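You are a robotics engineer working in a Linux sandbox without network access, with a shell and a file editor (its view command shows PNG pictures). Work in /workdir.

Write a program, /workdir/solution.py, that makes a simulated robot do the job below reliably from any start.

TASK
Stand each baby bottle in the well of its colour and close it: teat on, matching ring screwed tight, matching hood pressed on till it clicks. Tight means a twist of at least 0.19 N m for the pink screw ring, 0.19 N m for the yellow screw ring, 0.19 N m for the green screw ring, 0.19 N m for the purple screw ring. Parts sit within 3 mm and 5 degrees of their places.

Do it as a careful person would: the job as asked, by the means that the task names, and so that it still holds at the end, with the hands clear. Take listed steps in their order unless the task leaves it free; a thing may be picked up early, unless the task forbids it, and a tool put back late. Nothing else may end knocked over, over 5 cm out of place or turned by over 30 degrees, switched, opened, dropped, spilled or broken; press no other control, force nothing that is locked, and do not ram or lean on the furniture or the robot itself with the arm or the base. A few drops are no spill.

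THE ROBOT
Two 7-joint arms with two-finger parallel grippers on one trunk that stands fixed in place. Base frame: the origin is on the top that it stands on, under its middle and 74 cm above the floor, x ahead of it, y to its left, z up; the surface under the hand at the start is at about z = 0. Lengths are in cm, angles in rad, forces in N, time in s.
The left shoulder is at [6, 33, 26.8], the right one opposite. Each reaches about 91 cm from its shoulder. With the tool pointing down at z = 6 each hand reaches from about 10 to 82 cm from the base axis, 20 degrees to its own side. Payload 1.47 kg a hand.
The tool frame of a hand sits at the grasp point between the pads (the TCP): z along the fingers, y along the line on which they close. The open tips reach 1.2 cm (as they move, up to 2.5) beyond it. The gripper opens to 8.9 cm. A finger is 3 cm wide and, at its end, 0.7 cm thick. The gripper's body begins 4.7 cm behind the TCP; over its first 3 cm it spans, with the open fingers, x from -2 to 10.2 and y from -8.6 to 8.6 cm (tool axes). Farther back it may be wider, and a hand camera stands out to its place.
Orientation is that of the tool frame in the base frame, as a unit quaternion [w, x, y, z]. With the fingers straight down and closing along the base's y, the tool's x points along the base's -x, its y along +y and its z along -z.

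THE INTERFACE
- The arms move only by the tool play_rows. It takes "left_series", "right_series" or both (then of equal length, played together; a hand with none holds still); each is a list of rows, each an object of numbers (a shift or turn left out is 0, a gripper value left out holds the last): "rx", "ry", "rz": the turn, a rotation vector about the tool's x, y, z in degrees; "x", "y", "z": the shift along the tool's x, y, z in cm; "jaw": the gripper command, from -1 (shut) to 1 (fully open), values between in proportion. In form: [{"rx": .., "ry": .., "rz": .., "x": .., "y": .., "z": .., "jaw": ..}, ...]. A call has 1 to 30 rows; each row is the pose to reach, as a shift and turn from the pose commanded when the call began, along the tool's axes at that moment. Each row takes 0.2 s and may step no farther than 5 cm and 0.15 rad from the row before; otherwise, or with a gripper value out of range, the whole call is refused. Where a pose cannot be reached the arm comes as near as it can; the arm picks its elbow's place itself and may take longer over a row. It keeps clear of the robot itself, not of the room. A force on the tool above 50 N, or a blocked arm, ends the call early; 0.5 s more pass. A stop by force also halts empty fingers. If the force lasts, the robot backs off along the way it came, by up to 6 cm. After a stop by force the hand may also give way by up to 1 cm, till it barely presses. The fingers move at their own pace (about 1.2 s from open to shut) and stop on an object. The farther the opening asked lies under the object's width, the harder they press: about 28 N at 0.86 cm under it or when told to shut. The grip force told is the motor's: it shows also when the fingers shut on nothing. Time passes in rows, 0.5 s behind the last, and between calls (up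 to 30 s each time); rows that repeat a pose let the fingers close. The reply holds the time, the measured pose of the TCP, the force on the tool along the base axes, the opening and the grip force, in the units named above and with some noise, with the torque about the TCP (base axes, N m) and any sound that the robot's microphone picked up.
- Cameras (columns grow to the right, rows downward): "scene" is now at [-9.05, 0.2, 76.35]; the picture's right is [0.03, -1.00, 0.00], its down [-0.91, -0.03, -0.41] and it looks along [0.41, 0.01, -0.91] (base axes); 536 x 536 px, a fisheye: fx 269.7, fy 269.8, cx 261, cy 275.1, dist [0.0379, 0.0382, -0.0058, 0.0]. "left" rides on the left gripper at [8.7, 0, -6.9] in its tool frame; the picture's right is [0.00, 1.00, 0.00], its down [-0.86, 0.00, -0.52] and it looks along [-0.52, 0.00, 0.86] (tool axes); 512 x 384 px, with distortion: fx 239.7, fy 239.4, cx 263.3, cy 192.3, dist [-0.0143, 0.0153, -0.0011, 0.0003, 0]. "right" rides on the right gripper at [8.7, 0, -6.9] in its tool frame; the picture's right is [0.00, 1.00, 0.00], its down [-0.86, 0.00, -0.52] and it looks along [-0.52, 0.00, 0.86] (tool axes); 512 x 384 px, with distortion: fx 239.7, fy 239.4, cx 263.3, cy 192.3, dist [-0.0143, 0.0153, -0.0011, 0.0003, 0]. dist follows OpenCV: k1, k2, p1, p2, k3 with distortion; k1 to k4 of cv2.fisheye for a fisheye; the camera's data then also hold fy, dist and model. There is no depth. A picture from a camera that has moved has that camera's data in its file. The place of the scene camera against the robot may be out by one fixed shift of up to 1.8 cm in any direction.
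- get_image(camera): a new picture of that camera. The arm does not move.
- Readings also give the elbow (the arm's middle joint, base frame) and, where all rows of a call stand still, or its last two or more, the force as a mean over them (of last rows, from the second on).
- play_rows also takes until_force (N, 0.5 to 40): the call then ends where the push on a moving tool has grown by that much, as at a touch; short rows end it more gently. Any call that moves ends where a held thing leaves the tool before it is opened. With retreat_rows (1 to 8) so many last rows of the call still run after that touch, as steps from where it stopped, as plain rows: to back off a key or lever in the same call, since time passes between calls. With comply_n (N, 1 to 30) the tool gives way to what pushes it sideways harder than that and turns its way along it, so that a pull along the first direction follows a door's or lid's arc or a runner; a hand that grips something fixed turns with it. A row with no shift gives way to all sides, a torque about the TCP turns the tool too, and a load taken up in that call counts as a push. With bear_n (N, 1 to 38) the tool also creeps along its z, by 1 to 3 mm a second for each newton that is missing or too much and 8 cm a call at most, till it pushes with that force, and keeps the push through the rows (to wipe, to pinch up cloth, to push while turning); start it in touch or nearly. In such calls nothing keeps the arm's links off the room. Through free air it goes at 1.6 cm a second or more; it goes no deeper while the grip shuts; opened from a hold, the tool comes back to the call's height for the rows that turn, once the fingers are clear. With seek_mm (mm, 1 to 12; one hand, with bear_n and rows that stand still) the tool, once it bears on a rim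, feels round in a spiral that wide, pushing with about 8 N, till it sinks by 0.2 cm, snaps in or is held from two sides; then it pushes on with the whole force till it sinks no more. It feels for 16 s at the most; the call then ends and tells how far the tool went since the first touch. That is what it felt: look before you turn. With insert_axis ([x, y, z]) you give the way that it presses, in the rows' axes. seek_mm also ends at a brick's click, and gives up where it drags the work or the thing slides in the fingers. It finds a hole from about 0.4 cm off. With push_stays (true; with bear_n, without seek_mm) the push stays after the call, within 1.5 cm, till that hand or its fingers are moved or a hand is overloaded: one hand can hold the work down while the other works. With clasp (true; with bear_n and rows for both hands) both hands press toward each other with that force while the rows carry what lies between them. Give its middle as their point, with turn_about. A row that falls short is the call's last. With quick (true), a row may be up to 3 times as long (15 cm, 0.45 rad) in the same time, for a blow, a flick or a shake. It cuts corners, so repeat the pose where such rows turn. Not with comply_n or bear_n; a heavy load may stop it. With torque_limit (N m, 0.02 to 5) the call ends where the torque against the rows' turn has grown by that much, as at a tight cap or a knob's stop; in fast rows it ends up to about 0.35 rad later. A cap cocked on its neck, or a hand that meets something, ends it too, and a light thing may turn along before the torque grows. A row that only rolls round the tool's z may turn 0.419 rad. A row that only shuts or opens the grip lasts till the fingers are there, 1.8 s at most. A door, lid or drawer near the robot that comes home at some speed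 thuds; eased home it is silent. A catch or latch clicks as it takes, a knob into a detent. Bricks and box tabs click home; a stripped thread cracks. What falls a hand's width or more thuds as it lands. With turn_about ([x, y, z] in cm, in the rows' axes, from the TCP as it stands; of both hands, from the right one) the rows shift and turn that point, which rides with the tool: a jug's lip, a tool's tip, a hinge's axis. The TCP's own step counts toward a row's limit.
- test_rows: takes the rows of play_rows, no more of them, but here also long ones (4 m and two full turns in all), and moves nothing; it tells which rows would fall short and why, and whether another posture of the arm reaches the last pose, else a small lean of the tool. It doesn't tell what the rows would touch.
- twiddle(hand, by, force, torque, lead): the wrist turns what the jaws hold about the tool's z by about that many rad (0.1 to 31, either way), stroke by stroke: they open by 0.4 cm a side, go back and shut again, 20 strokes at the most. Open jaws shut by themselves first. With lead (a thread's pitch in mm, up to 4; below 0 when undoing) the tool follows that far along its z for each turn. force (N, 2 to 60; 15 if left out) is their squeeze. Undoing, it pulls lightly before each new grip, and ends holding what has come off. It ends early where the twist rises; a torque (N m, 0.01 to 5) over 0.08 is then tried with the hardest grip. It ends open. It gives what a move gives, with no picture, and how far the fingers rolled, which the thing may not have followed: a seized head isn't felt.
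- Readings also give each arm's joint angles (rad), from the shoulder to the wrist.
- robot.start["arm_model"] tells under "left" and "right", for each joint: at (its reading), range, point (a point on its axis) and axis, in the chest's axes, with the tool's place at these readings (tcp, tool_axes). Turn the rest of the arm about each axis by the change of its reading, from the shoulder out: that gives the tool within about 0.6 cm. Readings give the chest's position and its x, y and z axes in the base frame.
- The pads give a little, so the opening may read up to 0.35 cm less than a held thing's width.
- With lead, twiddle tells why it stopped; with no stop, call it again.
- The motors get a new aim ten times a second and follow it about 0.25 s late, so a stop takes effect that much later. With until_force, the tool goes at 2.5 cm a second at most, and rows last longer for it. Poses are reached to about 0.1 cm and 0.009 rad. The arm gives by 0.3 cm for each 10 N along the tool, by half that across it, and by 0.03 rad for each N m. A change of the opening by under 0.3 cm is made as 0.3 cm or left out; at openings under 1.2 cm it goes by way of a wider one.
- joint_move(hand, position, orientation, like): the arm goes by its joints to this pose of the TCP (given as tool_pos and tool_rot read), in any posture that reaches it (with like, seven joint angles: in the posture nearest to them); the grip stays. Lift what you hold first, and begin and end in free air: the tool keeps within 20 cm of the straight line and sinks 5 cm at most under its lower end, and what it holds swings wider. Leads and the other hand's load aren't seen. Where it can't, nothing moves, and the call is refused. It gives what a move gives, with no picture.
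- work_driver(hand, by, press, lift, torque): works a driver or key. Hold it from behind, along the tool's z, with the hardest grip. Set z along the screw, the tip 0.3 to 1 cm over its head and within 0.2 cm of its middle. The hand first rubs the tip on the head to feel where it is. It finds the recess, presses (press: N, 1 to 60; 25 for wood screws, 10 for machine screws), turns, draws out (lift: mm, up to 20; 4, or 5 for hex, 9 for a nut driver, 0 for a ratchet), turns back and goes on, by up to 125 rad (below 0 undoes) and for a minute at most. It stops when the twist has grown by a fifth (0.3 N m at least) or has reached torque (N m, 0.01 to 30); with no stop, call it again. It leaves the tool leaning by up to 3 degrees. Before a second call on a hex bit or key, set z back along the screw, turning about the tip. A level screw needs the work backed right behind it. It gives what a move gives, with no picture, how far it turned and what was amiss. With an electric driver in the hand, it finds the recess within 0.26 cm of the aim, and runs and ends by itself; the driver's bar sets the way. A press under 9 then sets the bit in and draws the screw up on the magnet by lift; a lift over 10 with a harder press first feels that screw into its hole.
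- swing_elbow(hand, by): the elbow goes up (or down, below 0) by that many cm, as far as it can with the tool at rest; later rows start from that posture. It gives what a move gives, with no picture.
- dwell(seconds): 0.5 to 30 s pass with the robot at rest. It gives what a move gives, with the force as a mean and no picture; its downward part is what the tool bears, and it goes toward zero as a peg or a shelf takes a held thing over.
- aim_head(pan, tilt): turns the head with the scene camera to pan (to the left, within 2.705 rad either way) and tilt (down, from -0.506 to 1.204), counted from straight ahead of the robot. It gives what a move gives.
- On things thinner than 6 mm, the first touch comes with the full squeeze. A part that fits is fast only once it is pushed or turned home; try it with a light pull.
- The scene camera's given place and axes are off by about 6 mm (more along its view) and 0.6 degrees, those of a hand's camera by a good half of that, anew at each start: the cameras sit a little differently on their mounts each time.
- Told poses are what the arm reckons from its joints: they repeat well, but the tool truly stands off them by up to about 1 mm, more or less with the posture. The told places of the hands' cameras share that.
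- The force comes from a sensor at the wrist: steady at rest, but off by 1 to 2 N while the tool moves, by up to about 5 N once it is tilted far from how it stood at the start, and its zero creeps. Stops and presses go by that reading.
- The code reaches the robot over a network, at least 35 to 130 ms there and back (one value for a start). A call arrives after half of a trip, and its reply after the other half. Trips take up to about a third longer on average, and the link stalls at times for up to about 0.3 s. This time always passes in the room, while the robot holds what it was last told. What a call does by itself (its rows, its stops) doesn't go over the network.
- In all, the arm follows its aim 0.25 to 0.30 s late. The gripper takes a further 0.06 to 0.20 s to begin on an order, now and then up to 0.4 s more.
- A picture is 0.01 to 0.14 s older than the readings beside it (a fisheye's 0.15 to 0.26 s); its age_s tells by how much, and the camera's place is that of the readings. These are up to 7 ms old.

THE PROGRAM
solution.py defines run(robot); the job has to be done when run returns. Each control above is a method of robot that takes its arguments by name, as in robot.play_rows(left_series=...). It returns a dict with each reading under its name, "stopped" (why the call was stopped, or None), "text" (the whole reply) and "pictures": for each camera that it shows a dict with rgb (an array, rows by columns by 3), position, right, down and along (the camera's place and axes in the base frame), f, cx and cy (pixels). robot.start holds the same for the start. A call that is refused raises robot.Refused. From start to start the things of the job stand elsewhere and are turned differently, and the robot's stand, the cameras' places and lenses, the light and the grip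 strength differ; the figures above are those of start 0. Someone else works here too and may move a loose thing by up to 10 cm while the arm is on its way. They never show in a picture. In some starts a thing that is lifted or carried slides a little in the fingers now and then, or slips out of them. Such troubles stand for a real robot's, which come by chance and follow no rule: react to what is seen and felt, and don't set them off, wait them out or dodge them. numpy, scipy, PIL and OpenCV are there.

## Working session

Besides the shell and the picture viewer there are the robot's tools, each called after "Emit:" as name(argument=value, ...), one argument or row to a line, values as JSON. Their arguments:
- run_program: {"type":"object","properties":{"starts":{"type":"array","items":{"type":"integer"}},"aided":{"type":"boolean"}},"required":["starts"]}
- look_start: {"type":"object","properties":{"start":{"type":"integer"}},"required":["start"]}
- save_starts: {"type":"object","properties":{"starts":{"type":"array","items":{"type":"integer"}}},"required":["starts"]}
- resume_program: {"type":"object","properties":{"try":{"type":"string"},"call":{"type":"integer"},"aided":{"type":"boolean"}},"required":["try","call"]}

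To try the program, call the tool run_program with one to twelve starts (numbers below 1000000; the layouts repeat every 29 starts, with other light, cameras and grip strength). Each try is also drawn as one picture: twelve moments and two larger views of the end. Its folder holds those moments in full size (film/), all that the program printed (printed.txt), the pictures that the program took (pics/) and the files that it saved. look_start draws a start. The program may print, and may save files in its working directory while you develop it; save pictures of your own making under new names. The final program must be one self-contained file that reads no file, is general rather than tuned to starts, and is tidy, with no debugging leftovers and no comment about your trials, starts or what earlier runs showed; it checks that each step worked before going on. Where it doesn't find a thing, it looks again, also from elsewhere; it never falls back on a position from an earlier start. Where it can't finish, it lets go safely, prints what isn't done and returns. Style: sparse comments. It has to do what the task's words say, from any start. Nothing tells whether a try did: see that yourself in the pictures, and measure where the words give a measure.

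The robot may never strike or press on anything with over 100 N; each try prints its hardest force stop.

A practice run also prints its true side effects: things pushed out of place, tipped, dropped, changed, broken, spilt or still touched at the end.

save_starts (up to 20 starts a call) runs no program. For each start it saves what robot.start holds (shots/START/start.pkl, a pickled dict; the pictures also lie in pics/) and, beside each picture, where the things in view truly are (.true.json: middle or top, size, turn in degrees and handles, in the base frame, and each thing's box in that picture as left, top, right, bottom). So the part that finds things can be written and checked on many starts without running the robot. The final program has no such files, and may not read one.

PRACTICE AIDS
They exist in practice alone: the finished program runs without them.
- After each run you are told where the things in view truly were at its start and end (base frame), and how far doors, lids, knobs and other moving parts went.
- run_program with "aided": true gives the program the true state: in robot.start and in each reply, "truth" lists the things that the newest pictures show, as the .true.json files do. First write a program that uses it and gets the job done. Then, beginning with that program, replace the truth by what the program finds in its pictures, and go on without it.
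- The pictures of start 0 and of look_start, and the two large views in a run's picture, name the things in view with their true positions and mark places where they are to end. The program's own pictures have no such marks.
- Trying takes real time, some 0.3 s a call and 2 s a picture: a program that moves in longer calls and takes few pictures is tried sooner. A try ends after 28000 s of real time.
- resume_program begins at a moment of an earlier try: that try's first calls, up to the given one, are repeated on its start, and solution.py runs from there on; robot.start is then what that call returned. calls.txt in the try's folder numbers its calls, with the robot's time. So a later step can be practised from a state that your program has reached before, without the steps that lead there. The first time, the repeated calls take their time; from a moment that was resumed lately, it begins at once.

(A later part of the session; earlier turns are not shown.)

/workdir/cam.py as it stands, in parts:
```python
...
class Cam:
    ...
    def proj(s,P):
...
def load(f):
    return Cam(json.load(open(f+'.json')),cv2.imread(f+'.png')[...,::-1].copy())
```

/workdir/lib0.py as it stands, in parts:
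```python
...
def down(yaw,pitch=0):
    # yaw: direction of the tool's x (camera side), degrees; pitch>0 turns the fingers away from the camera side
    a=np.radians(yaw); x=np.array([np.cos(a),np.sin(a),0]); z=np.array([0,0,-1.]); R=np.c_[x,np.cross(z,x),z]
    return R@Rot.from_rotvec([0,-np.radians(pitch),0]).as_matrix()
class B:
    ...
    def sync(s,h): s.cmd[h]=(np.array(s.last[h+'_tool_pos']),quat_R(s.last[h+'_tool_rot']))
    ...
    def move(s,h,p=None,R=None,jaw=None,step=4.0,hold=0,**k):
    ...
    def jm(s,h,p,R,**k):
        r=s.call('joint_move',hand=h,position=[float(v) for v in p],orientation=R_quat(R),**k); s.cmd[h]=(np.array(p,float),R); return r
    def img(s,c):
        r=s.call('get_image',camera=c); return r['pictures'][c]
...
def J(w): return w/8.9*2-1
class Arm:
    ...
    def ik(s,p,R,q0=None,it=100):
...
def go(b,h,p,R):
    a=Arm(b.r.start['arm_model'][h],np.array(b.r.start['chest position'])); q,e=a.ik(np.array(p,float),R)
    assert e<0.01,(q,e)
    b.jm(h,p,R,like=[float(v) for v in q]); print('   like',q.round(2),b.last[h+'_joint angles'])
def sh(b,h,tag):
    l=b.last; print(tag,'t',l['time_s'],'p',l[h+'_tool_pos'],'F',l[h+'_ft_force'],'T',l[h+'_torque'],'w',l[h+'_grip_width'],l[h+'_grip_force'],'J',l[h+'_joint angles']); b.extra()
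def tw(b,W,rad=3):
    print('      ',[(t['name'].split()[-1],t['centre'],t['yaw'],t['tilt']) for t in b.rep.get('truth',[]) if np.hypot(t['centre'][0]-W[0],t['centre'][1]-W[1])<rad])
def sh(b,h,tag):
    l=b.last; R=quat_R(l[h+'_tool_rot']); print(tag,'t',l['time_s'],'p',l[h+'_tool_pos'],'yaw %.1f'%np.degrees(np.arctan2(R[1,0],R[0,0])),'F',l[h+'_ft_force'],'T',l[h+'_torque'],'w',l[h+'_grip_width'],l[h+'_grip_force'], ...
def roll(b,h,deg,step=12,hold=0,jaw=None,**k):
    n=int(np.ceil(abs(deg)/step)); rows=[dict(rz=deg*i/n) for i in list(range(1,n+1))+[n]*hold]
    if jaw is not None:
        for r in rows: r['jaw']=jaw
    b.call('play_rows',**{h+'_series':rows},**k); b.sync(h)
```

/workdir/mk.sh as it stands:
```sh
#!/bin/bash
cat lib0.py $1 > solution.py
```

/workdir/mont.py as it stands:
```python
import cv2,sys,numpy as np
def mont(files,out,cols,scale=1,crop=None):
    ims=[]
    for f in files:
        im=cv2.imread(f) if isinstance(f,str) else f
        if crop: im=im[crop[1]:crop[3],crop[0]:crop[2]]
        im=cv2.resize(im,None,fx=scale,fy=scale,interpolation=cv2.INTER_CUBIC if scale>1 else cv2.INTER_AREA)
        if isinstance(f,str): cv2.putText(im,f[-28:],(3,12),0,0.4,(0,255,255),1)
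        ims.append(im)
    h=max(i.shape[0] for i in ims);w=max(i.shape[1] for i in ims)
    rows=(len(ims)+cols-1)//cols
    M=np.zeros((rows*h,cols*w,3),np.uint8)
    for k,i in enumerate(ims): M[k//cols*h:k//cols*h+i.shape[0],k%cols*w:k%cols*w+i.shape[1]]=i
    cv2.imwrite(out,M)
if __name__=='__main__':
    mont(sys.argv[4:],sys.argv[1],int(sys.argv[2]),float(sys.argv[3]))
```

```bash
cd /workdir; D=$(ls -d runs/* | tail -1); cut -c1-200 $D/printed.txt | head -20
```

```text
z 14.3 t 111.3 p [24.81, 13.1, 13.62] yaw 170.2 F [-0.1, 0.2, -0.5] T [-0.02, -0.01, -0.01] w 5.56 26.5 q7 -1.616 []
       [('bottle', [24.9, 13.3, 6.6], 103.0, 1), ('teat', [24.9, 13.2, 14.1], 22.0, 1), ('ring', [24.9, 13.2, 12.3], 78.0, 1)]
z 14.5 t 116.6 p [24.79, 13.09, 13.83] yaw 170.2 F [-0.1, 0.3, 0.0] T [-0.04, -0.01, -0.01] w 5.56 27.0 q7 -1.62 []
       [('bottle', [24.9, 13.2, 6.6], 103.0, 1), ('teat', [24.9, 13.2, 14.1], 22.0, 1), ('ring', [24.9, 13.2, 12.3], 78.0, 1)]
z 14.7 t 121.8 p [24.88, 13.1, 14.05] yaw 170.2 F [0.4, 0.4, -0.3] T [-0.06, 0.06, -0.01] w 5.56 27.0 q7 -1.623 []
       [('bottle', [24.9, 13.3, 6.6], 103.0, 1), ('teat', [24.9, 13.3, 14.1], 22.0, 1), ('ring', [24.9, 13.2, 12.3], 78.0, 1)]
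z 14.85 t 127.1 p [24.88, 13.12, 14.14] yaw 170.2 F [0.1, 0.0, -0.3] T [0.0, 0.02, -0.01] w 5.56 27.4 q7 -1.623 []
       [('bottle', [24.9, 13.3, 6.6], 103.0, 1), ('teat', [24.9, 13.3, 14.1], 22.0, 1), ('ring', [24.9, 13.2, 12.3], 78.0, 1)]
z 15.0 t 132.3 p [24.89, 13.12, 14.33] yaw 170.2 F [-0.1, 0.2, -0.1] T [-0.03, 0.0, -0.01] w 5.56 27.8 q7 -1.627 []
       [('bottle', [24.9, 13.3, 6.6], 103.0, 0), ('teat', [24.9, 13.3, 14.1], 22.0, 0), ('ring', [24.9, 13.2, 12.3], 78.0, 1)]
z 15.15 t 137.4 p [24.86, 13.14, 14.46] yaw 170.2 F [0.2, 0.1, -0.5] T [-0.01, 0.03, -0.01] w 5.56 27.3 q7 -1.627 []
       [('bottle', [24.9, 13.3, 6.6], 103.0, 0), ('teat', [24.9, 13.3, 14.1], 22.0, 0), ('ring', [24.9, 13.2, 12.2], 78.0, 0)]
bear t 145.2 p [24.99, 13.36, 12.2] yaw 169.8 F [-0.7, -3.9, 18.9] T [-0.19, 0.05, 0.04] w 5.51 25.3 q7 -1.59 []
       [('bottle', [25.0, 13.4, 6.6], 103.0, 1), ('teat', [25.0, 13.6, 14.0], 21.0, 1), ('ring', [25.0, 13.5, 12.2], 74.0, 1)]
turn 30 t 146.7 p [24.99, 13.36, 11.84] yaw 158.4 F [-1.5, -8.5, 29.2] T [-0.49, 0.19, 0.15] w 5.49 25.6 q7 -1.395 []
       [('bottle', [25.0, 13.4, 6.5], 102.0, 0), ('teat', [25.0, 13.6, 13.9], 20.0, 0), ('ring', [25.0, 13.5, 12.1], 62.0, 0)]
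turn 30 t 148.1 p [24.98, 13.4, 11.34] yaw 146.3 F [-1.4, -5.2, 19.8] T [-0.27, 0.18, 0.06] w 5.43 24.0 q7 -1.192 []
       [('bottle', [25.0, 13.4, 6.6], 101.0, 1), ('teat', [25.0, 13.6, 13.9], 18.0, 1), ('ring', [25.0, 13.5, 12.2], 48.0, 1)]
turn 30 t 149.5 p [24.95, 13.36, 10.82] yaw 134.7 F [-2.6, -8.7, 25.7] T [-0.5, 0.24, 0.21] w 5.36 22.9 q7 -0.993 []
       [('bottle', [24.9, 13.4, 6.6], 97.0, 0), ('teat', [25.0, 13.6, 13.7], 7.0, 1), ('ring', [24.9, 13.4, 12.2], 32.0, 0)]
```

```bash
cd /workdir; cat > e4.py <<'E'
def run(robot):
    b=B(robot); H='right'; W=np.array([24.95,13.25]); b.img(H)
    b.move(H,b.cmd[H][0]+[0,0,2],jaw=J(6.5),hold=3); b.sync(H)
    for z in (14.5,14.65,14.8,14.95,15.1,15.25):
        b.move(H,[*W,z],jaw=J(6.2),hold=3); b.move(H,jaw=-1,hold=4); sh(b,H,f'z {z}'); b.move(H,jaw=J(6.2),hold=3)
    b.move(H,[*W,14.95],jaw=J(6.2),hold=3); b.move(H,jaw=-1,hold=4); b.img(H)
    b.move(H,hold=8,bear_n=30); sh(b,H,'bear'); tw(b,W)
    for f in (30,30,30,37,37,37,37,37,37,37):
        if b.last[H+'_tool_pos'][2]<13.5: break
        roll(b,H,12,step=3,bear_n=f); sh(b,H,f'turn {f}'); tw(b,W)
        if b.last[H+'_torque'][2]>0.38: break
    b.img(H)
E
./mk.sh e4.py
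```

```text
(no output)
```

Emit:
resume_program(
  try="runs/009_start0",
  call=73,
  aided=true,
)

```text
start 0: the program ran to its end; ended at 160 s after 34 calls; force stops 0; side effects: mamila pink ring is still touched; picture: runs/013_start0/film.png
truly, at the start (base frame, cm): pink baby bottle middle [52.7, -27.6, 5.8], turned 43.0 degrees; bottle teat middle [21.4, 38.7, 2.2], turned -135.0 degrees; yellow baby bottle middle [32.6, 26.2, 5.8], turned -28.0 degrees; bottle teat middle [18.7, -21.4, 2.2], turned -134.0 degrees; green baby bottle middle [9.5, -11.4, 5.8], turned 1.0 degrees; bottle teat middle [33.0, -10.7, 2.2], turned -52.0 degrees; purple baby bottle middle [41.8, 19.4, 5.8], turned 0.0 degrees; bottle teat middle [8.3, 18.9, 2.2], turned 135.0 degrees; pink screw ring middle [35.6, -20.5, 0.9], turned 109.0 degrees; pink bottle hood middle [32.7, 14.9, 2.3], turned -77.0 degrees; yellow screw ring middle [30.2, -42.7, 0.9], turned 113.0 degrees; yellow bottle hood middle [42.4, 6.7, 2.3], turned -77.0 degrees; green screw ring middle [34.3, 2.3, 0.9], turned -90.0 degrees; green bottle hood middle [42.3, -48.3, 2.3], turned 76.0 degrees; purple screw ring middle [17.9, 28.8, 0.9], turned 16.0 degrees; purple bottle hood middle [43.0, -3.4, 2.3], turned -75.0 degrees
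truly, at the end (base frame, cm): pink baby bottle middle [25.0, 13.6, 6.7], turned 74.0 degrees; bottle teat middle [21.4, 38.7, 2.2], turned -135.0 degrees; yellow baby bottle middle [32.6, 26.2, 5.8], turned -28.0 degrees; bottle teat middle [18.7, -21.4, 2.2], turned -134.0 degrees; green baby bottle middle [9.5, -11.4, 5.8], turned 1.0 degrees; bottle teat middle [25.2, 14.0, 14.1], turned -8.0 degrees; purple baby bottle middle [41.8, 19.4, 5.8], turned 0.0 degrees; bottle teat middle [8.3, 18.9, 2.2], turned 135.0 degrees; pink screw ring middle [25.1, 13.9, 12.2], turned -28.0 degrees; pink bottle hood middle [32.7, 14.9, 2.3], turned -77.0 degrees; yellow screw ring middle [30.2, -42.7, 0.9], turned 113.0 degrees; yellow bottle hood middle [42.4, 6.7, 2.3], turned -77.0 degrees; green screw ring middle [34.3, 2.3, 0.9], turned -90.0 degrees; green bottle hood middle [42.3, -48.3, 2.3], turned 76.0 degrees; purple screw ring middle [17.9, 28.8, 0.9], turned 16.0 degrees; purple bottle hood middle [43.0, -3.4, 2.3], turned -75.0 degrees
[-0.6, -4.3, 10.9] T [-0.32, 0.17, 0.03] w 2.31 28.0 q7 -1.635 []
bear t 147.1 p [25.12, 13.47, 14.93] yaw 170.0 F [-2.9, -7.7, 29.2] T [-0.62, 0.14, 0.03] w 4.84 27.9 q7 -1.62 []
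       [('bottle', [25.1, 13.5, 6.6], 105.0, 1), ('teat', [25.1, 13.6, 14.1], 23.0, 1), ('ring', [25.1, 13.6, 12.2], 79.0, 1)]
turn 30 t 148.7 p [25.12, 13.46, 14.89] yaw 158.1 F [-2.8, -8.5, 30.8] T [-0.76, 0.32, 0.03] w 4.84 27.7 q7 -1.426 []
       [('bottle', [25.1, 13.4, 6.6], 105.0, 1), ('teat', [25.1, 13.6, 14.0], 23.0, 1), ('ring', [25.1, 13.5, 12.2], 67.0, 1)]
turn 30 t 150.1 p [25.13, 13.48, 14.88] yaw 146.1 F [-2.8, -7.6, 29.3] T [-0.54, 0.31, 0.03] w 4.84 27.2 q7 -1.225 []
       [('bottle', [25.1, 13.5, 6.6], 105.0, 1), ('teat', [25.1, 13.7, 14.0], 23.0, 1), ('ring', [25.1, 13.6, 12.2], 55.0, 1)]
turn 30 t 151.5 p [25.13, 13.49, 14.87] yaw 134.2 F [-1.7, -7.8, 28.9] T [-0.46, 0.4, 0.03] w 4.84 27.7 q7 -1.025 []
       [('bottle', [25.1, 13.5, 6.6], 105.0, 1), ('teat', [25.1, 13.7, 14.0], 23.0, 1), ('ring', [25.1, 13.6, 12.2], 43.0, 1)]
turn 37 t 152.9 p [25.15, 13.59, 14.86] yaw 122.4 F [-3.1, -9.4, 35.2] T [-0.51, 0.43, 0.04] w 4.84 27.6 q7 -0.829 []
       [('bottle', [25.1, 13.5, 6.6], 105.0, 2), ('teat', [25.1, 13.7, 14.1], 23.0, 2), ('ring', [25.1, 13.6, 12.2], 31.0, 1)]
turn 37 t 154.4 p [25.13, 13.64, 14.88] yaw 110.4 F [-3.4, -9.6, 36.8] T [-0.45, 0.43, 0.13] w 4.84 26.9 q7 -0.628 []
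       [('bottle', [25.1, 13.5, 6.6], 104.0, 2), ('teat', [25.1, 13.8, 14.1], 23.0, 2), ('ring', [25.1, 13.7, 12.2], 20.0, 2)]
turn 37 t 155.8 p [25.08, 13.65, 14.87] yaw 98.5 F [-3.6, -9.4, 35.9] T [-0.37, 0.48, 0.17] w 4.84 27.2 q7 -0.428 []
       [('bottle', [25.0, 13.5, 6.6], 101.0, 2), ('teat', [25.1, 13.9, 14.1], 20.0, 2), ('ring', [25.1, 13.7, 12.2], 8.0, 2)]
turn 37 t 157.2 p [25.06, 13.69, 14.87] yaw 86.8 F [-4.1, -9.0, 35.3] T [-0.41, 0.4, 0.24] w 4.84 27.4 q7 -0.227 []
       [('bottle', [25.0, 13.5, 6.7], 98.0, 3), ('teat', [25.0, 13.9, 14.1], 16.0, 3), ('ring', [25.0, 13.8, 12.2], -4.0, 3)]
turn 37 t 158.7 p [25.12, 13.81, 14.91] yaw 74.7 F [-2.9, -8.3, 36.7] T [-0.44, 0.36, 0.3] w 4.84 27.6 q7 -0.017 []
       [('bottle', [25.0, 13.5, 6.7], 86.0, 4), ('teat', [25.1, 14.0, 14.1], 4.0, 4), ('ring', [25.1, 13.9, 12.2], -16.0, 4)]
turn 37 t 160.1 p [25.21, 13.81, 14.89] yaw 62.9 F [-3.2, -8.5, 37.5] T [-0.37, 0.16, 0.47] w 4.84 26.6 q7 0.18 []
       [('bottle', [25.0, 13.6, 6.7], 74.0, 4), ('teat', [25.2, 14.1, 14.1], -8.0, 4), ('ring', [25.1, 13.9, 12.2], -28.0, 4)]
```

```bash
cd /workdir; D=$(ls -d runs/* | tail -1); cut -c1-200 $D/printed.txt | head -14
```

```text
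z 14.5 t 110.2 p [25.03, 13.4, 14.77] yaw 170.2 F [-0.3, 0.0, 5.2] T [0.08, 0.05, 0.0] w 5.2 27.2 q7 -1.634 []
z 14.65 t 116.1 p [25.08, 13.28, 14.89] yaw 169.8 F [-0.5, -0.9, 5.5] T [-0.23, 0.05, 0.0] w 4.84 26.9 q7 -1.625 []
z 14.8 t 122.0 p [25.06, 13.26, 14.91] yaw 169.8 F [0.5, 0.2, 2.2] T [-0.09, -0.03, -0.01] w 4.84 27.3 q7 -1.63 []
z 14.95 t 127.5 p [25.01, 13.22, 14.97] yaw 169.8 F [0.4, 0.2, -0.1] T [-0.02, 0.06, -0.01] w 4.84 28.2 q7 -1.63 []
z 15.1 t 133.0 p [25.02, 13.22, 15.07] yaw 169.8 F [0.1, 0.0, 0.0] T [0.01, 0.02, -0.01] w 4.84 26.7 q7 -1.632 []
z 15.25 t 138.5 p [25.09, 13.24, 15.77] yaw 169.8 F [-0.6, -4.3, 10.9] T [-0.32, 0.17, 0.03] w 2.31 28.0 q7 -1.635 []
bear t 147.1 p [25.12, 13.47, 14.93] yaw 170.0 F [-2.9, -7.7, 29.2] T [-0.62, 0.14, 0.03] w 4.84 27.9 q7 -1.62 []
       [('bottle', [25.1, 13.5, 6.6], 105.0, 1), ('teat', [25.1, 13.6, 14.1], 23.0, 1), ('ring', [25.1, 13.6, 12.2], 79.0, 1)]
turn 30 t 148.7 p [25.12, 13.46, 14.89] yaw 158.1 F [-2.8, -8.5, 30.8] T [-0.76, 0.32, 0.03] w 4.84 27.7 q7 -1.426 []
       [('bottle', [25.1, 13.4, 6.6], 105.0, 1), ('teat', [25.1, 13.6, 14.0], 23.0, 1), ('ring', [25.1, 13.5, 12.2], 67.0, 1)]
turn 30 t 150.1 p [25.13, 13.48, 14.88] yaw 146.1 F [-2.8, -7.6, 29.3] T [-0.54, 0.31, 0.03] w 4.84 27.2 q7 -1.225 []
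       [('bottle', [25.1, 13.5, 6.6], 105.0, 1), ('teat', [25.1, 13.7, 14.0], 23.0, 1), ('ring', [25.1, 13.6, 12.2], 55.0, 1)]
turn 30 t 151.5 p [25.13, 13.49, 14.87] yaw 134.2 F [-1.7, -7.8, 28.9] T [-0.46, 0.4, 0.03] w 4.84 27.7 q7 -1.025 []
       [('bottle', [25.1, 13.5, 6.6], 105.0, 1), ('teat', [25.1, 13.7, 14.0], 23.0, 1), ('ring', [25.1, 13.6, 12.2], 43.0, 1)]
```

```bash
cd /workdir; tail -2 runs/013_start0/calls.txt; cat > e4.py <<'E'
def run(robot):
    b=B(robot); H='right'; W=np.array([24.95,13.25]); b.img(H)
    b.move(H,b.cmd[H][0]+[0,0,1.2],hold=2); sh(b,H,'unload'); tw(b,W)
    b.move(H,jaw=J(7),hold=3);sh(b,H,'open'); tw(b,W); b.sync(H); b.move(H,b.cmd[H][0]+[0,0,8]); b.img(H);tw(b,W)
    W=np.array([t['centre'][:2] for t in b.rep['truth'] if t['name']=='pink screw ring'][0])
    b.move(H,[32.7,14.9,22],down(0),jaw=J(7.2)); b.move(H,[32.7,14.9,9]); b.img(H); b.move(H,[32.7,14.9,3.6]); b.img(H)
    for w in (5.4,5.0,4.6,0):
        b.move(H,jaw=J(w),hold=4); sh(b,H,f'hood {w}')
    b.img(H); b.move(H,[32.7,14.9,22]); b.move(H,[*W,22],down(45)); b.img(H); tw(b,W); b.move(H,[*W,18.5]); b.img(H)
    b.move(H,[*W,15],step=.2,until_force=3); sh(b,H,'touch'); tw(b,W)
    for f in (6,10,14,18,22):
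        b.move(H,hold=6,bear_n=f); sh(b,H,f'bear {f}'); tw(b,W)
    b.img(H)
    b.sync(H); b.move(H,b.cmd[H][0]+[0,0,1.2],hold=2); sh(b,H,'up'); tw(b,W)
E
./mk.sh e4.py
```

```text
106 160.1 s play_rows
107 160.2 s get_image
```

Emit:
resume_program(
  try="runs/013_start0",
  call=107,
  aided=true,
)

```text
start 0: the program ran to its end; ended at 195 s after 28 calls; force stops 0; side effects: mamila pink hood is still touched; picture: runs/014_start0/film.png
truly, at the start (base frame, cm): pink baby bottle middle [52.7, -27.6, 5.8], turned 43.0 degrees; bottle teat middle [21.4, 38.7, 2.2], turned -135.0 degrees; yellow baby bottle middle [32.6, 26.2, 5.8], turned -28.0 degrees; bottle teat middle [18.7, -21.4, 2.2], turned -134.0 degrees; green baby bottle middle [9.5, -11.4, 5.8], turned 1.0 degrees; bottle teat middle [33.0, -10.7, 2.2], turned -52.0 degrees; purple baby bottle middle [41.8, 19.4, 5.8], turned 0.0 degrees; bottle teat middle [8.3, 18.9, 2.2], turned 135.0 degrees; pink screw ring middle [35.6, -20.5, 0.9], turned 109.0 degrees; pink bottle hood middle [32.7, 14.9, 2.3], turned -77.0 degrees; yellow screw ring middle [30.2, -42.7, 0.9], turned 113.0 degrees; yellow bottle hood middle [42.4, 6.7, 2.3], turned -77.0 degrees; green screw ring middle [34.3, 2.3, 0.9], turned -90.0 degrees; green bottle hood middle [42.3, -48.3, 2.3], turned 76.0 degrees; purple screw ring middle [17.9, 28.8, 0.9], turned 16.0 degrees; purple bottle hood middle [43.0, -3.4, 2.3], turned -75.0 degrees
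truly, at the end (base frame, cm): pink baby bottle middle [24.8, 13.1, 6.6], turned 75.0 degrees; bottle teat middle [21.4, 38.7, 2.2], turned -135.0 degrees; yellow baby bottle middle [32.6, 26.2, 5.8], turned -28.0 degrees; bottle teat middle [18.7, -21.4, 2.2], turned -134.0 degrees; green baby bottle middle [9.5, -11.4, 5.8], turned 1.0 degrees; purple baby bottle middle [41.8, 19.4, 5.8], turned 0.0 degrees; bottle teat middle [8.3, 18.9, 2.2], turned 135.0 degrees; pink screw ring middle [24.7, 13.1, 12.2], turned -27.0 degrees; pink bottle hood middle [24.7, 13.1, 14.8], turned -31.0 degrees; yellow screw ring middle [30.2, -42.7, 0.9], turned 113.0 degrees; yellow bottle hood middle [42.4, 6.7, 2.3], turned -77.0 degrees; green screw ring middle [34.3, 2.3, 0.9], turned -90.0 degrees; green bottle hood middle [42.3, -48.3, 2.3], turned 76.0 degrees; purple screw ring middle [17.9, 28.8, 0.9], turned 16.0 degrees; purple bottle hood middle [43.0, -3.4, 2.3], turned -75.0 degrees; leaflet middle [61.8, 8.6, 13.3], turned -94.0 degrees
3, 12.1], -28.0, 0)]
hood 5.4 t 172.1 p [32.96, 15.2, 4.59] yaw 0.6 F [2.8, -2.6, 32.2] T [-0.35, 1.88, 0.29] w 5.43 0.0 q7 1.152 []
hood 5.0 t 173.9 p [33.0, 15.23, 4.61] yaw 0.7 F [2.5, -2.7, 32.5] T [-0.35, 1.88, 0.28] w 5.15 7.1 q7 1.152 []
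hood 4.6 t 175.8 p [32.99, 15.23, 4.61] yaw 0.7 F [2.6, -2.7, 32.7] T [-0.35, 1.67, 0.26] w 5.04 12.7 q7 1.154 []
hood 0 t 177.6 p [32.98, 15.23, 4.64] yaw 0.7 F [2.4, -3.2, 32.7] T [-0.32, 1.61, 0.24] w 4.91 23.3 q7 1.157 []
       [('bottle', [24.9, 13.3, 6.6], 74.0, 0), ('teat', [24.9, 13.4, 14.1], -8.0, 0), ('ring', [24.9, 13.3, 12.1], -28.0, 0), ('hood', [24.7, 13.0, 18.6], -31.0, 2)]
touch t 183.4 p [24.81, 13.08, 17.5] yaw 44.7 F [0.1, 0.7, 1.5] T [0.01, -0.04, 0.0] w 5.41 28.0 q7 0.473 ["stopped in row 3 (right hand): the force on the tool changed by as much as was asked; the commanded pose now lies on the row's line, as far along as the tool got"]
       [('bottle', [24.9, 13.3, 6.6], 74.0, 0), ('ring', [24.9, 13.2, 12.2], -27.0, 1), ('hood', [24.7, 13.1, 15.2], -31.0, 3)]
bear 6 t 185.4 p [24.83, 13.16, 17.47] yaw 44.7 F [0.1, 0.7, 6.8] T [0.02, -0.19, -0.01] w 5.41 27.5 q7 0.476 []
       [('bottle', [24.9, 13.3, 6.6], 74.0, 0), ('ring', [25.0, 13.3, 12.2], -27.0, 1), ('hood', [24.7, 13.2, 15.2], -31.0, 3)]
bear 10 t 187.4 p [24.92, 13.22, 17.45] yaw 44.6 F [0.7, 0.2, 9.5] T [0.0, -0.22, -0.01] w 5.41 27.7 q7 0.48 []
       [('bottle', [25.0, 13.3, 6.6], 74.0, 1), ('ring', [25.1, 13.4, 12.2], -27.0, 1), ('hood', [24.8, 13.2, 15.1], -31.0, 3)]
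bear 14 t 189.5 p [24.87, 13.29, 17.05] yaw 44.7 F [-0.1, 0.1, 14.1] T [-0.14, 0.26, -0.01] w 5.41 27.8 q7 0.471 ['heard: snap']
       [('bottle', [24.8, 13.3, 6.6], 75.0, 0), ('ring', [24.8, 13.3, 12.1], -27.0, 1), ('hood', [24.7, 13.3, 14.8], -31.0, 1)]
bear 18 t 191.5 p [24.91, 13.36, 17.06] yaw 44.7 F [0.4, -0.4, 17.0] T [-0.11, 0.19, -0.01] w 5.41 28.0 q7 0.475 []
       [('bottle', [24.8, 13.3, 6.6], 75.0, 0), ('ring', [24.8, 13.3, 12.1], -27.0, 0), ('hood', [24.8, 13.3, 14.8], -31.0, 0)]
bear 22 t 193.5 p [24.93, 13.44, 17.01] yaw 44.7 F [-0.2, -1.7, 21.9] T [-0.14, 0.09, 0.0] w 5.41 28.2 q7 0.478 []
       [('bottle', [24.8, 13.4, 6.6], 75.0, 0), ('ring', [24.8, 13.4, 12.1], -27.0, 0), ('hood', [24.8, 13.4, 14.8], -31.0, 0)]
up t 194.8 p [24.86, 13.17, 17.06] yaw 44.6 F [0.9, 1.8, 2.9] T [0.16, -0.14, -0.04] w 5.41 27.8 q7 0.476 []
       [('bottle', [24.8, 13.1, 6.6], 75.0, 1), ('ring', [24.7, 13.1, 12.2], -27.0, 1), ('hood', [24.7, 13.1, 14.8], -31.0, 1)]
```

```bash
cd /workdir; D=$(ls -d runs/* | tail -1); cut -c1-200 $D/printed.txt | head -16;  python3 mont.py v/a.png 4 0.95 $(ls $D/pics/*_right.png | tail -8)
```

```text
unload t 161.5 p [25.13, 13.59, 14.87] yaw 62.0 F [-1.3, -2.5, 16.8] T [-0.1, 0.05, 0.02] w 4.84 27.3 q7 0.192 []
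       [('bottle', [25.0, 13.5, 6.7], 73.0, 2), ('teat', [25.1, 13.8, 14.1], -9.0, 2), ('ring', [25.1, 13.6, 12.2], -28.0, 2)]
open t 164.1 p [25.14, 13.55, 14.89] yaw 62.0 F [0.2, 0.2, -0.4] T [-0.04, 0.04, -0.01] w 7.05 0.1 q7 0.192 []
       [('bottle', [24.9, 13.3, 6.6], 73.0, 0), ('teat', [24.9, 13.4, 14.1], -8.0, 0), ('ring', [24.9, 13.3, 12.1], -28.0, 0)]
       [('bottle', [24.9, 13.3, 6.6], 73.0, 0), ('teat', [24.9, 13.4, 14.1], -8.0, 0), ('ring', [24.9, 13.3, 12.1], -28.0, 0)]
hood 5.4 t 172.1 p [32.96, 15.2, 4.59] yaw 0.6 F [2.8, -2.6, 32.2] T [-0.35, 1.88, 0.29] w 5.43 0.0 q7 1.152 []
hood 5.0 t 173.9 p [33.0, 15.23, 4.61] yaw 0.7 F [2.5, -2.7, 32.5] T [-0.35, 1.88, 0.28] w 5.15 7.1 q7 1.152 []
hood 4.6 t 175.8 p [32.99, 15.23, 4.61] yaw 0.7 F [2.6, -2.7, 32.7] T [-0.35, 1.67, 0.26] w 5.04 12.7 q7 1.154 []
hood 0 t 177.6 p [32.98, 15.23, 4.64] yaw 0.7 F [2.4, -3.2, 32.7] T [-0.32, 1.61, 0.24] w 4.91 23.3 q7 1.157 []
       [('bottle', [24.9, 13.3, 6.6], 74.0, 0), ('teat', [24.9, 13.4, 14.1], -8.0, 0), ('ring', [24.9, 13.3, 12.1], -28.0, 0), ('hood', [24.7, 13.0, 18.6], -31.0, 2)]
touch t 183.4 p [24.81, 13.08, 17.5] yaw 44.7 F [0.1, 0.7, 1.5] T [0.01, -0.04, 0.0] w 5.41 28.0 q7 0.473 ["stopped in row 3 (right hand): the force on the tool changed by as much as was asked; the co
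       [('bottle', [24.9, 13.3, 6.6], 74.0, 0), ('ring', [24.9, 13.2, 12.2], -27.0, 1), ('hood', [24.7, 13.1, 15.2], -31.0, 3)]
bear 6 t 185.4 p [24.83, 13.16, 17.47] yaw 44.7 F [0.1, 0.7, 6.8] T [0.02, -0.19, -0.01] w 5.41 27.5 q7 0.476 []
       [('bottle', [24.9, 13.3, 6.6], 74.0, 0), ('ring', [25.0, 13.3, 12.2], -27.0, 1), ('hood', [24.7, 13.2, 15.2], -31.0, 3)]
bear 10 t 187.4 p [24.92, 13.22, 17.45] yaw 44.6 F [0.7, 0.2, 9.5] T [0.0, -0.22, -0.01] w 5.41 27.7 q7 0.48 []
       [('bottle', [25.0, 13.3, 6.6], 74.0, 1), ('ring', [25.1, 13.4, 12.2], -27.0, 1), ('hood', [24.8, 13.2, 15.1], -31.0, 3)]
```

View /workdir/v/a.png

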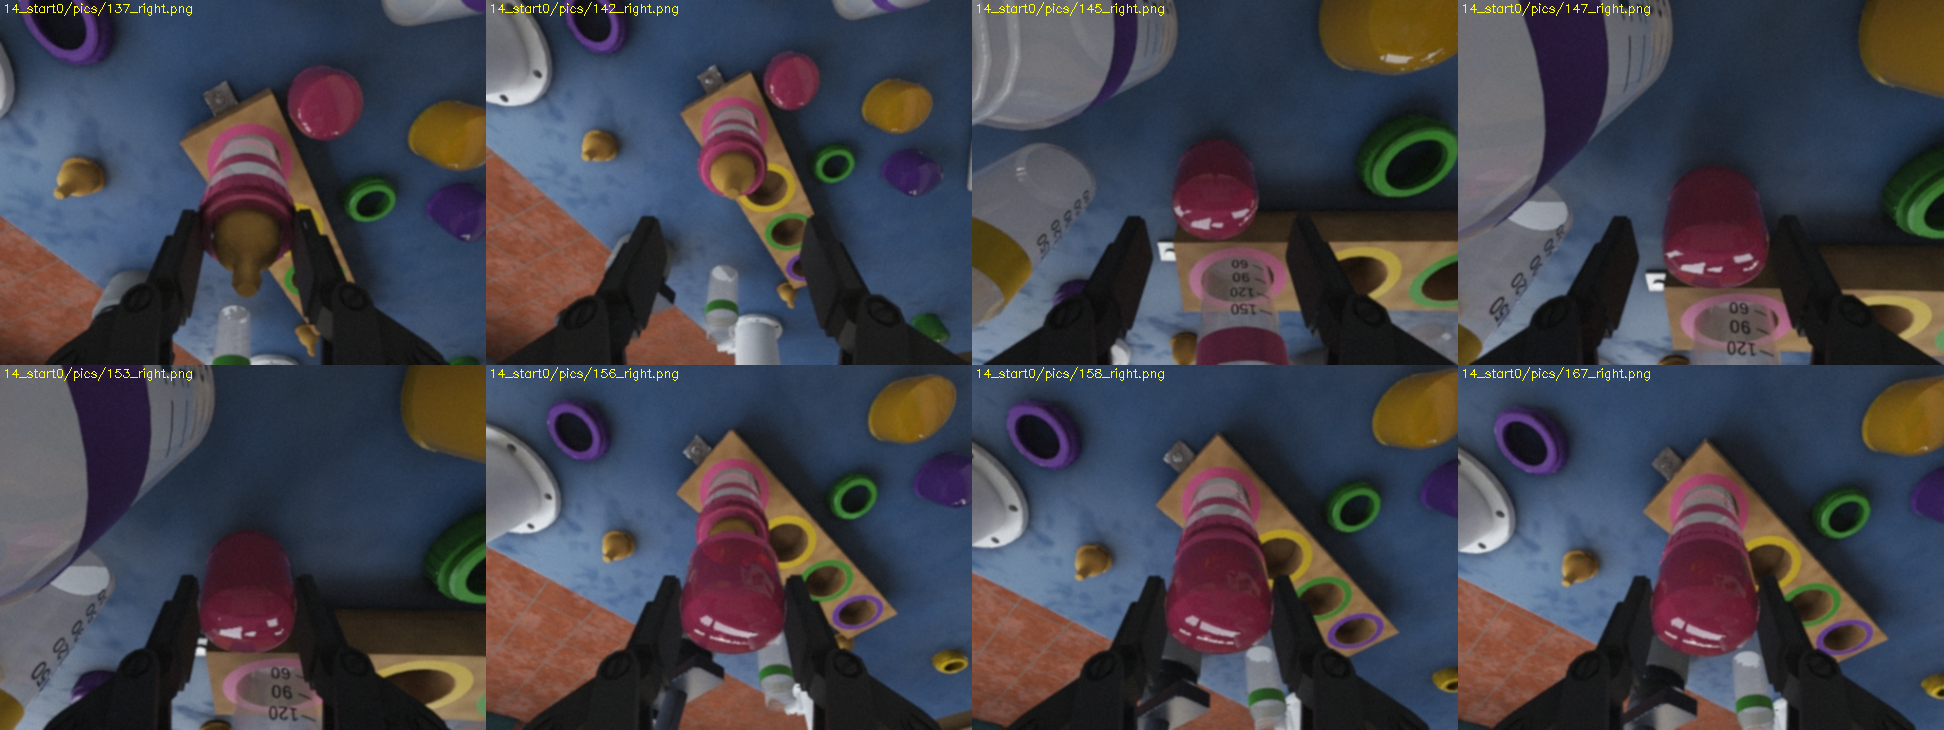

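```bash
cd /workdir; cat > e5.py <<'E'
def run(robot):
    b=B(robot); L='left';H='right'
    b.move(L,[36,14.5,34]); go(b,L,[30,50,30],down(0))
    go(b,H,[38,-14,36],down(90,-100)) if 0 else None
    # right camera looks level along +y
    R=down(90,-121)
    a=Arm(robot.start['arm_model'][H],np.array(robot.start['chest position']))
    best=None; rng=np.random.default_rng(0); p=np.array([40,-10,30.])
    R=down(90,0)@Rot.from_rotvec([0,np.radians(90),0]).as_matrix(); R=down(-90,59); p=np.array([40,-12,36.])
    for k in range(30):
        q,e=a.ik(p,R,rng.uniform(-1.5,1.5,7)+[0,0,0,1.5,0,0,0]); m=np.minimum(q-a.lim[:,0],a.lim[:,1]-q).min()
        if e<.01 and (best is None or m>best[0]): best=(m,q)
    print(best)
    b.jm(H,p,R,like=[float(v) for v in best[1]])
    go(b,L,[40,10,23],down(-34))
    for y,w in ((0,8.9),(-90,8.9),(-170,8.9),(-90,0),(0,0),(0,4),(0,5.6),(0,7),(90,7)):
        go(b,L,[40,10,23],down(y)); b.move(L,jaw=J(w),hold=6); b.img(H); print(b.last['left_tool_pos'],b.last['left_tool_rot'])
    b.img('scene')
E
./mk.sh e5.py
```

```text
(no output)
```

Emit:
run_program(
  starts=[0],
)

```text
start 0: the program ran to its end; ended at 50 s after 32 calls; force stops 0; side effects: none; picture: runs/015_start0/film.png
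truly, at the start (base frame, cm): pink baby bottle middle [52.7, -27.6, 5.8], turned 43.0 degrees; bottle teat middle [21.4, 38.7, 2.2], turned -135.0 degrees; yellow baby bottle middle [32.6, 26.2, 5.8], turned -28.0 degrees; bottle teat middle [18.7, -21.4, 2.2], turned -134.0 degrees; green baby bottle middle [9.5, -11.4, 5.8], turned 1.0 degrees; bottle teat middle [33.0, -10.7, 2.2], turned -52.0 degrees; purple baby bottle middle [41.8, 19.4, 5.8], turned 0.0 degrees; bottle teat middle [8.3, 18.9, 2.2], turned 135.0 degrees; pink screw ring middle [35.6, -20.5, 0.9], turned 109.0 degrees; pink bottle hood middle [32.7, 14.9, 2.3], turned -77.0 degrees; yellow screw ring middle [30.2, -42.7, 0.9], turned 113.0 degrees; yellow bottle hood middle [42.4, 6.7, 2.3], turned -77.0 degrees; green screw ring middle [34.3, 2.3, 0.9], turned -90.0 degrees; green bottle hood middle [42.3, -48.3, 2.3], turned 76.0 degrees; purple screw ring middle [17.9, 28.8, 0.9], turned 16.0 degrees; purple bottle hood middle [43.0, -3.4, 2.3], turned -75.0 degrees
truly, at the end (base frame, cm): pink baby bottle middle [52.7, -27.6, 5.8], turned 43.0 degrees; bottle teat middle [21.4, 38.7, 2.2], turned -135.0 degrees; yellow baby bottle middle [32.6, 26.2, 5.8], turned -28.0 degrees; bottle teat middle [18.7, -21.4, 2.2], turned -134.0 degrees; green baby bottle middle [9.5, -11.4, 5.8], turned 1.0 degrees; bottle teat middle [33.0, -10.7, 2.2], turned -52.0 degrees; purple baby bottle middle [41.8, 19.4, 5.8], turned 0.0 degrees; bottle teat middle [8.3, 18.9, 2.2], turned 135.0 degrees; pink screw ring middle [35.6, -20.5, 0.9], turned 109.0 degrees; pink bottle hood middle [32.7, 14.9, 2.3], turned -77.0 degrees; yellow screw ring middle [30.2, -42.7, 0.9], turned 113.0 degrees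; yellow bottle hood middle [42.4, 6.7, 2.3], turned -77.0 degrees; green screw ring middle [34.3, 2.3, 0.9], turned -90.0 degrees; green bottle hood middle [42.3, -48.3, 2.3], turned 76.0 degrees; purple screw ring middle [17.9, 28.8, 0.9], turned 16.0 degrees; purple bottle hood middle [43.0, -3.4, 2.3], turned -75.0 degrees
   like [-0.62 -0.64 -0.    2.4  -0.    1.38 -0.62] [-0.597, -0.644, -0.016, 2.402, -0.007, 1.381, -0.607]
(np.float64(0.7765139924143813), array([ 3.75282163e-02, -4.50859534e-01,  5.06501493e-05,  2.38253601e+00,
        1.06855074e+00,  1.35728487e+00,  1.27531278e+00]))
   like [ 0.59 -0.2   0.    2.24 -0.    1.09  0.  ] [0.579, -0.188, 0.017, 2.238, -0.002, 1.098, 0.005]
   like [ 0.59 -0.2   0.    2.24  0.    1.09  0.59] [0.518, -0.195, 0.072, 2.243, 0.017, 1.094, 0.583]
[39.99, 9.99, 23.01] [0.0, 1.0, -0.001, -0.001]
   like [ 0.59 -0.2   0.    2.24 -0.    1.09 -0.98] [0.637, -0.194, -0.04, 2.243, -0.009, 1.096, -0.972]
[40.01, 10.03, 22.99] [0.0, -0.707, 0.707, 0.001]
   like [ 0.59 -0.2   0.    2.24 -0.    1.09 -2.37] [0.581, -0.194, 0.012, 2.241, 0.003, 1.094, -2.379]
[39.99, 9.96, 23.01] [-0.001, -0.086, 0.996, 0.0]
   like [ 0.59 -0.2   0.    2.24 -0.    1.09 -0.98] [0.536, -0.194, 0.054, 2.243, 0.012, 1.093, -0.986]
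[39.99, 10.0, 22.98] [-0.001, 0.707, -0.707, -0.001]
   like [ 0.59 -0.2   0.    2.24  0.    1.09  0.59] [0.545, -0.194, 0.049, 2.241, 0.009, 1.096, 0.586]
[40.03, 10.0, 23.05] [-0.001, 1.0, -0.001, 0.0]
   like [ 0.59 -0.2   0.    2.24  0.    1.09  0.59] [0.545, -0.194, 0.049, 2.241, 0.009, 1.096, 0.586]
[40.03, 10.0, 23.05] [-0.001, 1.0, -0.001, 0.0]
   like [ 0.59 -0.2   0.    2.24  0.    1.09  0.59] [0.545, -0.194, 0.049, 2.241, 0.009, 1.096, 0.586]
[40.03, 10.0, 23.05] [-0.001, 1.0, -0.001, 0.0]
   like [ 0.59 -0.2   0.    2.24  0.    1.09  0.59] [0.545, -0.194, 0.049, 2.241, 0.009, 1.096, 0.586]
[40.03, 10.0, 23.05] [-0.001, 1.0, -0.001, 0.0]
   like [ 0.59 -0.2   0.    2.24  0.    1.09  2.17] [0.546, -0.194, 0.047, 2.243, 0.007, 1.094, 2.159]
[40.01, 9.99, 23.03] [-0.001, 0.708, 0.707, 0.002]
```

```bash
cd /workdir; cat > t3.py <<'E'
from cam import *
from mont import mont
import glob
fs=sorted(glob.glob('runs/015_start0/pics/0[0-9][0-9]_right.png'))[1:]
ims=[]
for i in (0,1,2,3):
    c=load(fs[i][:-4]); S=18
    X,Z=np.meshgrid(np.arange(-15,15,1/S),np.arange(34,-4,-1/S))
    uv=c.proj(np.stack([40+X,10+0*X,23+Z],-1)).astype(np.float32)
    im=cv2.remap(c.rgb[...,::-1],uv[...,0],uv[...,1],cv2.INTER_CUBIC); im=(255*(im/255.)**.6).astype(np.uint8)
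    for x in range(-14,15,2): cv2.line(im,((x+15)*S,0),((x+15)*S,38*S),(0,160,0) if x else (0,0,255),1); cv2.putText(im,str(x),((x+15)*S,12),0,.4,(0,255,255))
    for z in range(-2,34,2): cv2.line(im,(0,(34-z)*S),(30*S,(34-z)*S),(0,160,0) if z else (0,0,255),1); cv2.putText(im,str(z),(0,(34-z)*S),0,.4,(0,255,255))
    ims.append(im)
print(c.p)
mont(ims,'v/a.png',4)
E
python3 t3.py
```

```text
[ 39.99 -22.41  32.12]
```

View /workdir/v/a.png

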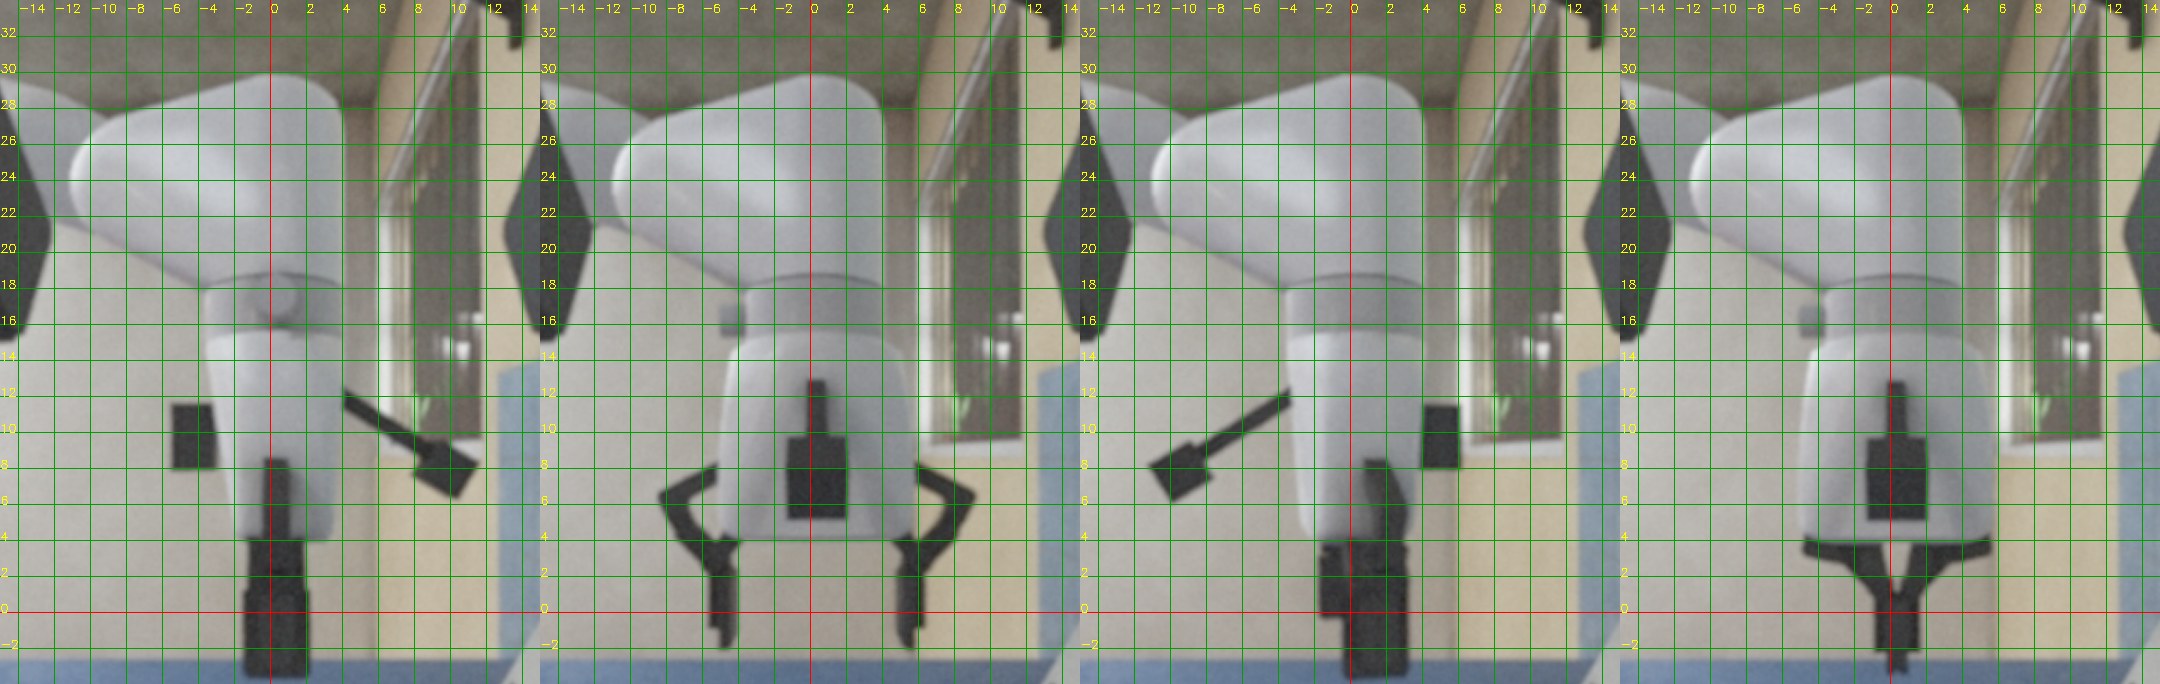

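```bash
cd /workdir; cat > e5.py <<'E'
def run(robot):
    b=B(robot); L='left';H='right'
    b.move(L,[36,14.5,34]); go(b,L,[30,50,30],down(0))
    for h,sg in ((H,-1),(L,1)):
        for hd in (-65,-5,55):
            a=np.radians(hd*sg); R=down(hd*sg,-31); c=np.array([6+36*np.cos(a),33*sg+36*np.sin(a),48]); p=c-R@[8.7,0,-6.9]
            go(b,h,p,R); b.move(h,hold=1); b.img(h)
    b.img('scene')
    R=down(-90,59); p=np.array([40,-4,30.])
    b.jm(H,p,R,like=[0.04,-.45,0,2.38,1.07,1.36,1.28])
    for (x,y,z,w,zz) in ((32.6,26.2,10,0,31),(34.3,2.3,3.0,0,27.5),(42.4,6.7,5,5.2,28),(33,-10.7,4.3,2,28)):
        if y<5: b.jm(H,[40,-40,32],down(0))
        go(b,L,[x,y,22],down(0)); b.move(L,[x,y,z],jaw=J(7.5),hold=2); b.img(L); b.move(L,jaw=J(w),hold=6); sh(b,L,'grip'); b.move(L,[x,y,22]);
        b.move(L,[40,3,zz],down(90),hold=2); b.jm(H,p,R,like=[0.04,-.45,0,2.38,1.07,1.36,1.28]); b.img(H); sh(b,L,'held'); tw(b,[40,3]); b.img(L)
        b.move(L,[40,3,zz+5]); b.img(H); b.move(L,[40,3,zz])
        b.jm(H,[40,-40,32],down(0))
        b.move(L,[x,y,22],down(0)); b.move(L,[x,y,z+.1],hold=2); b.move(L,jaw=J(7.5),hold=4); b.move(L,[x,y,22])
E
./mk.sh e5.py
```

```text
(no output)
```

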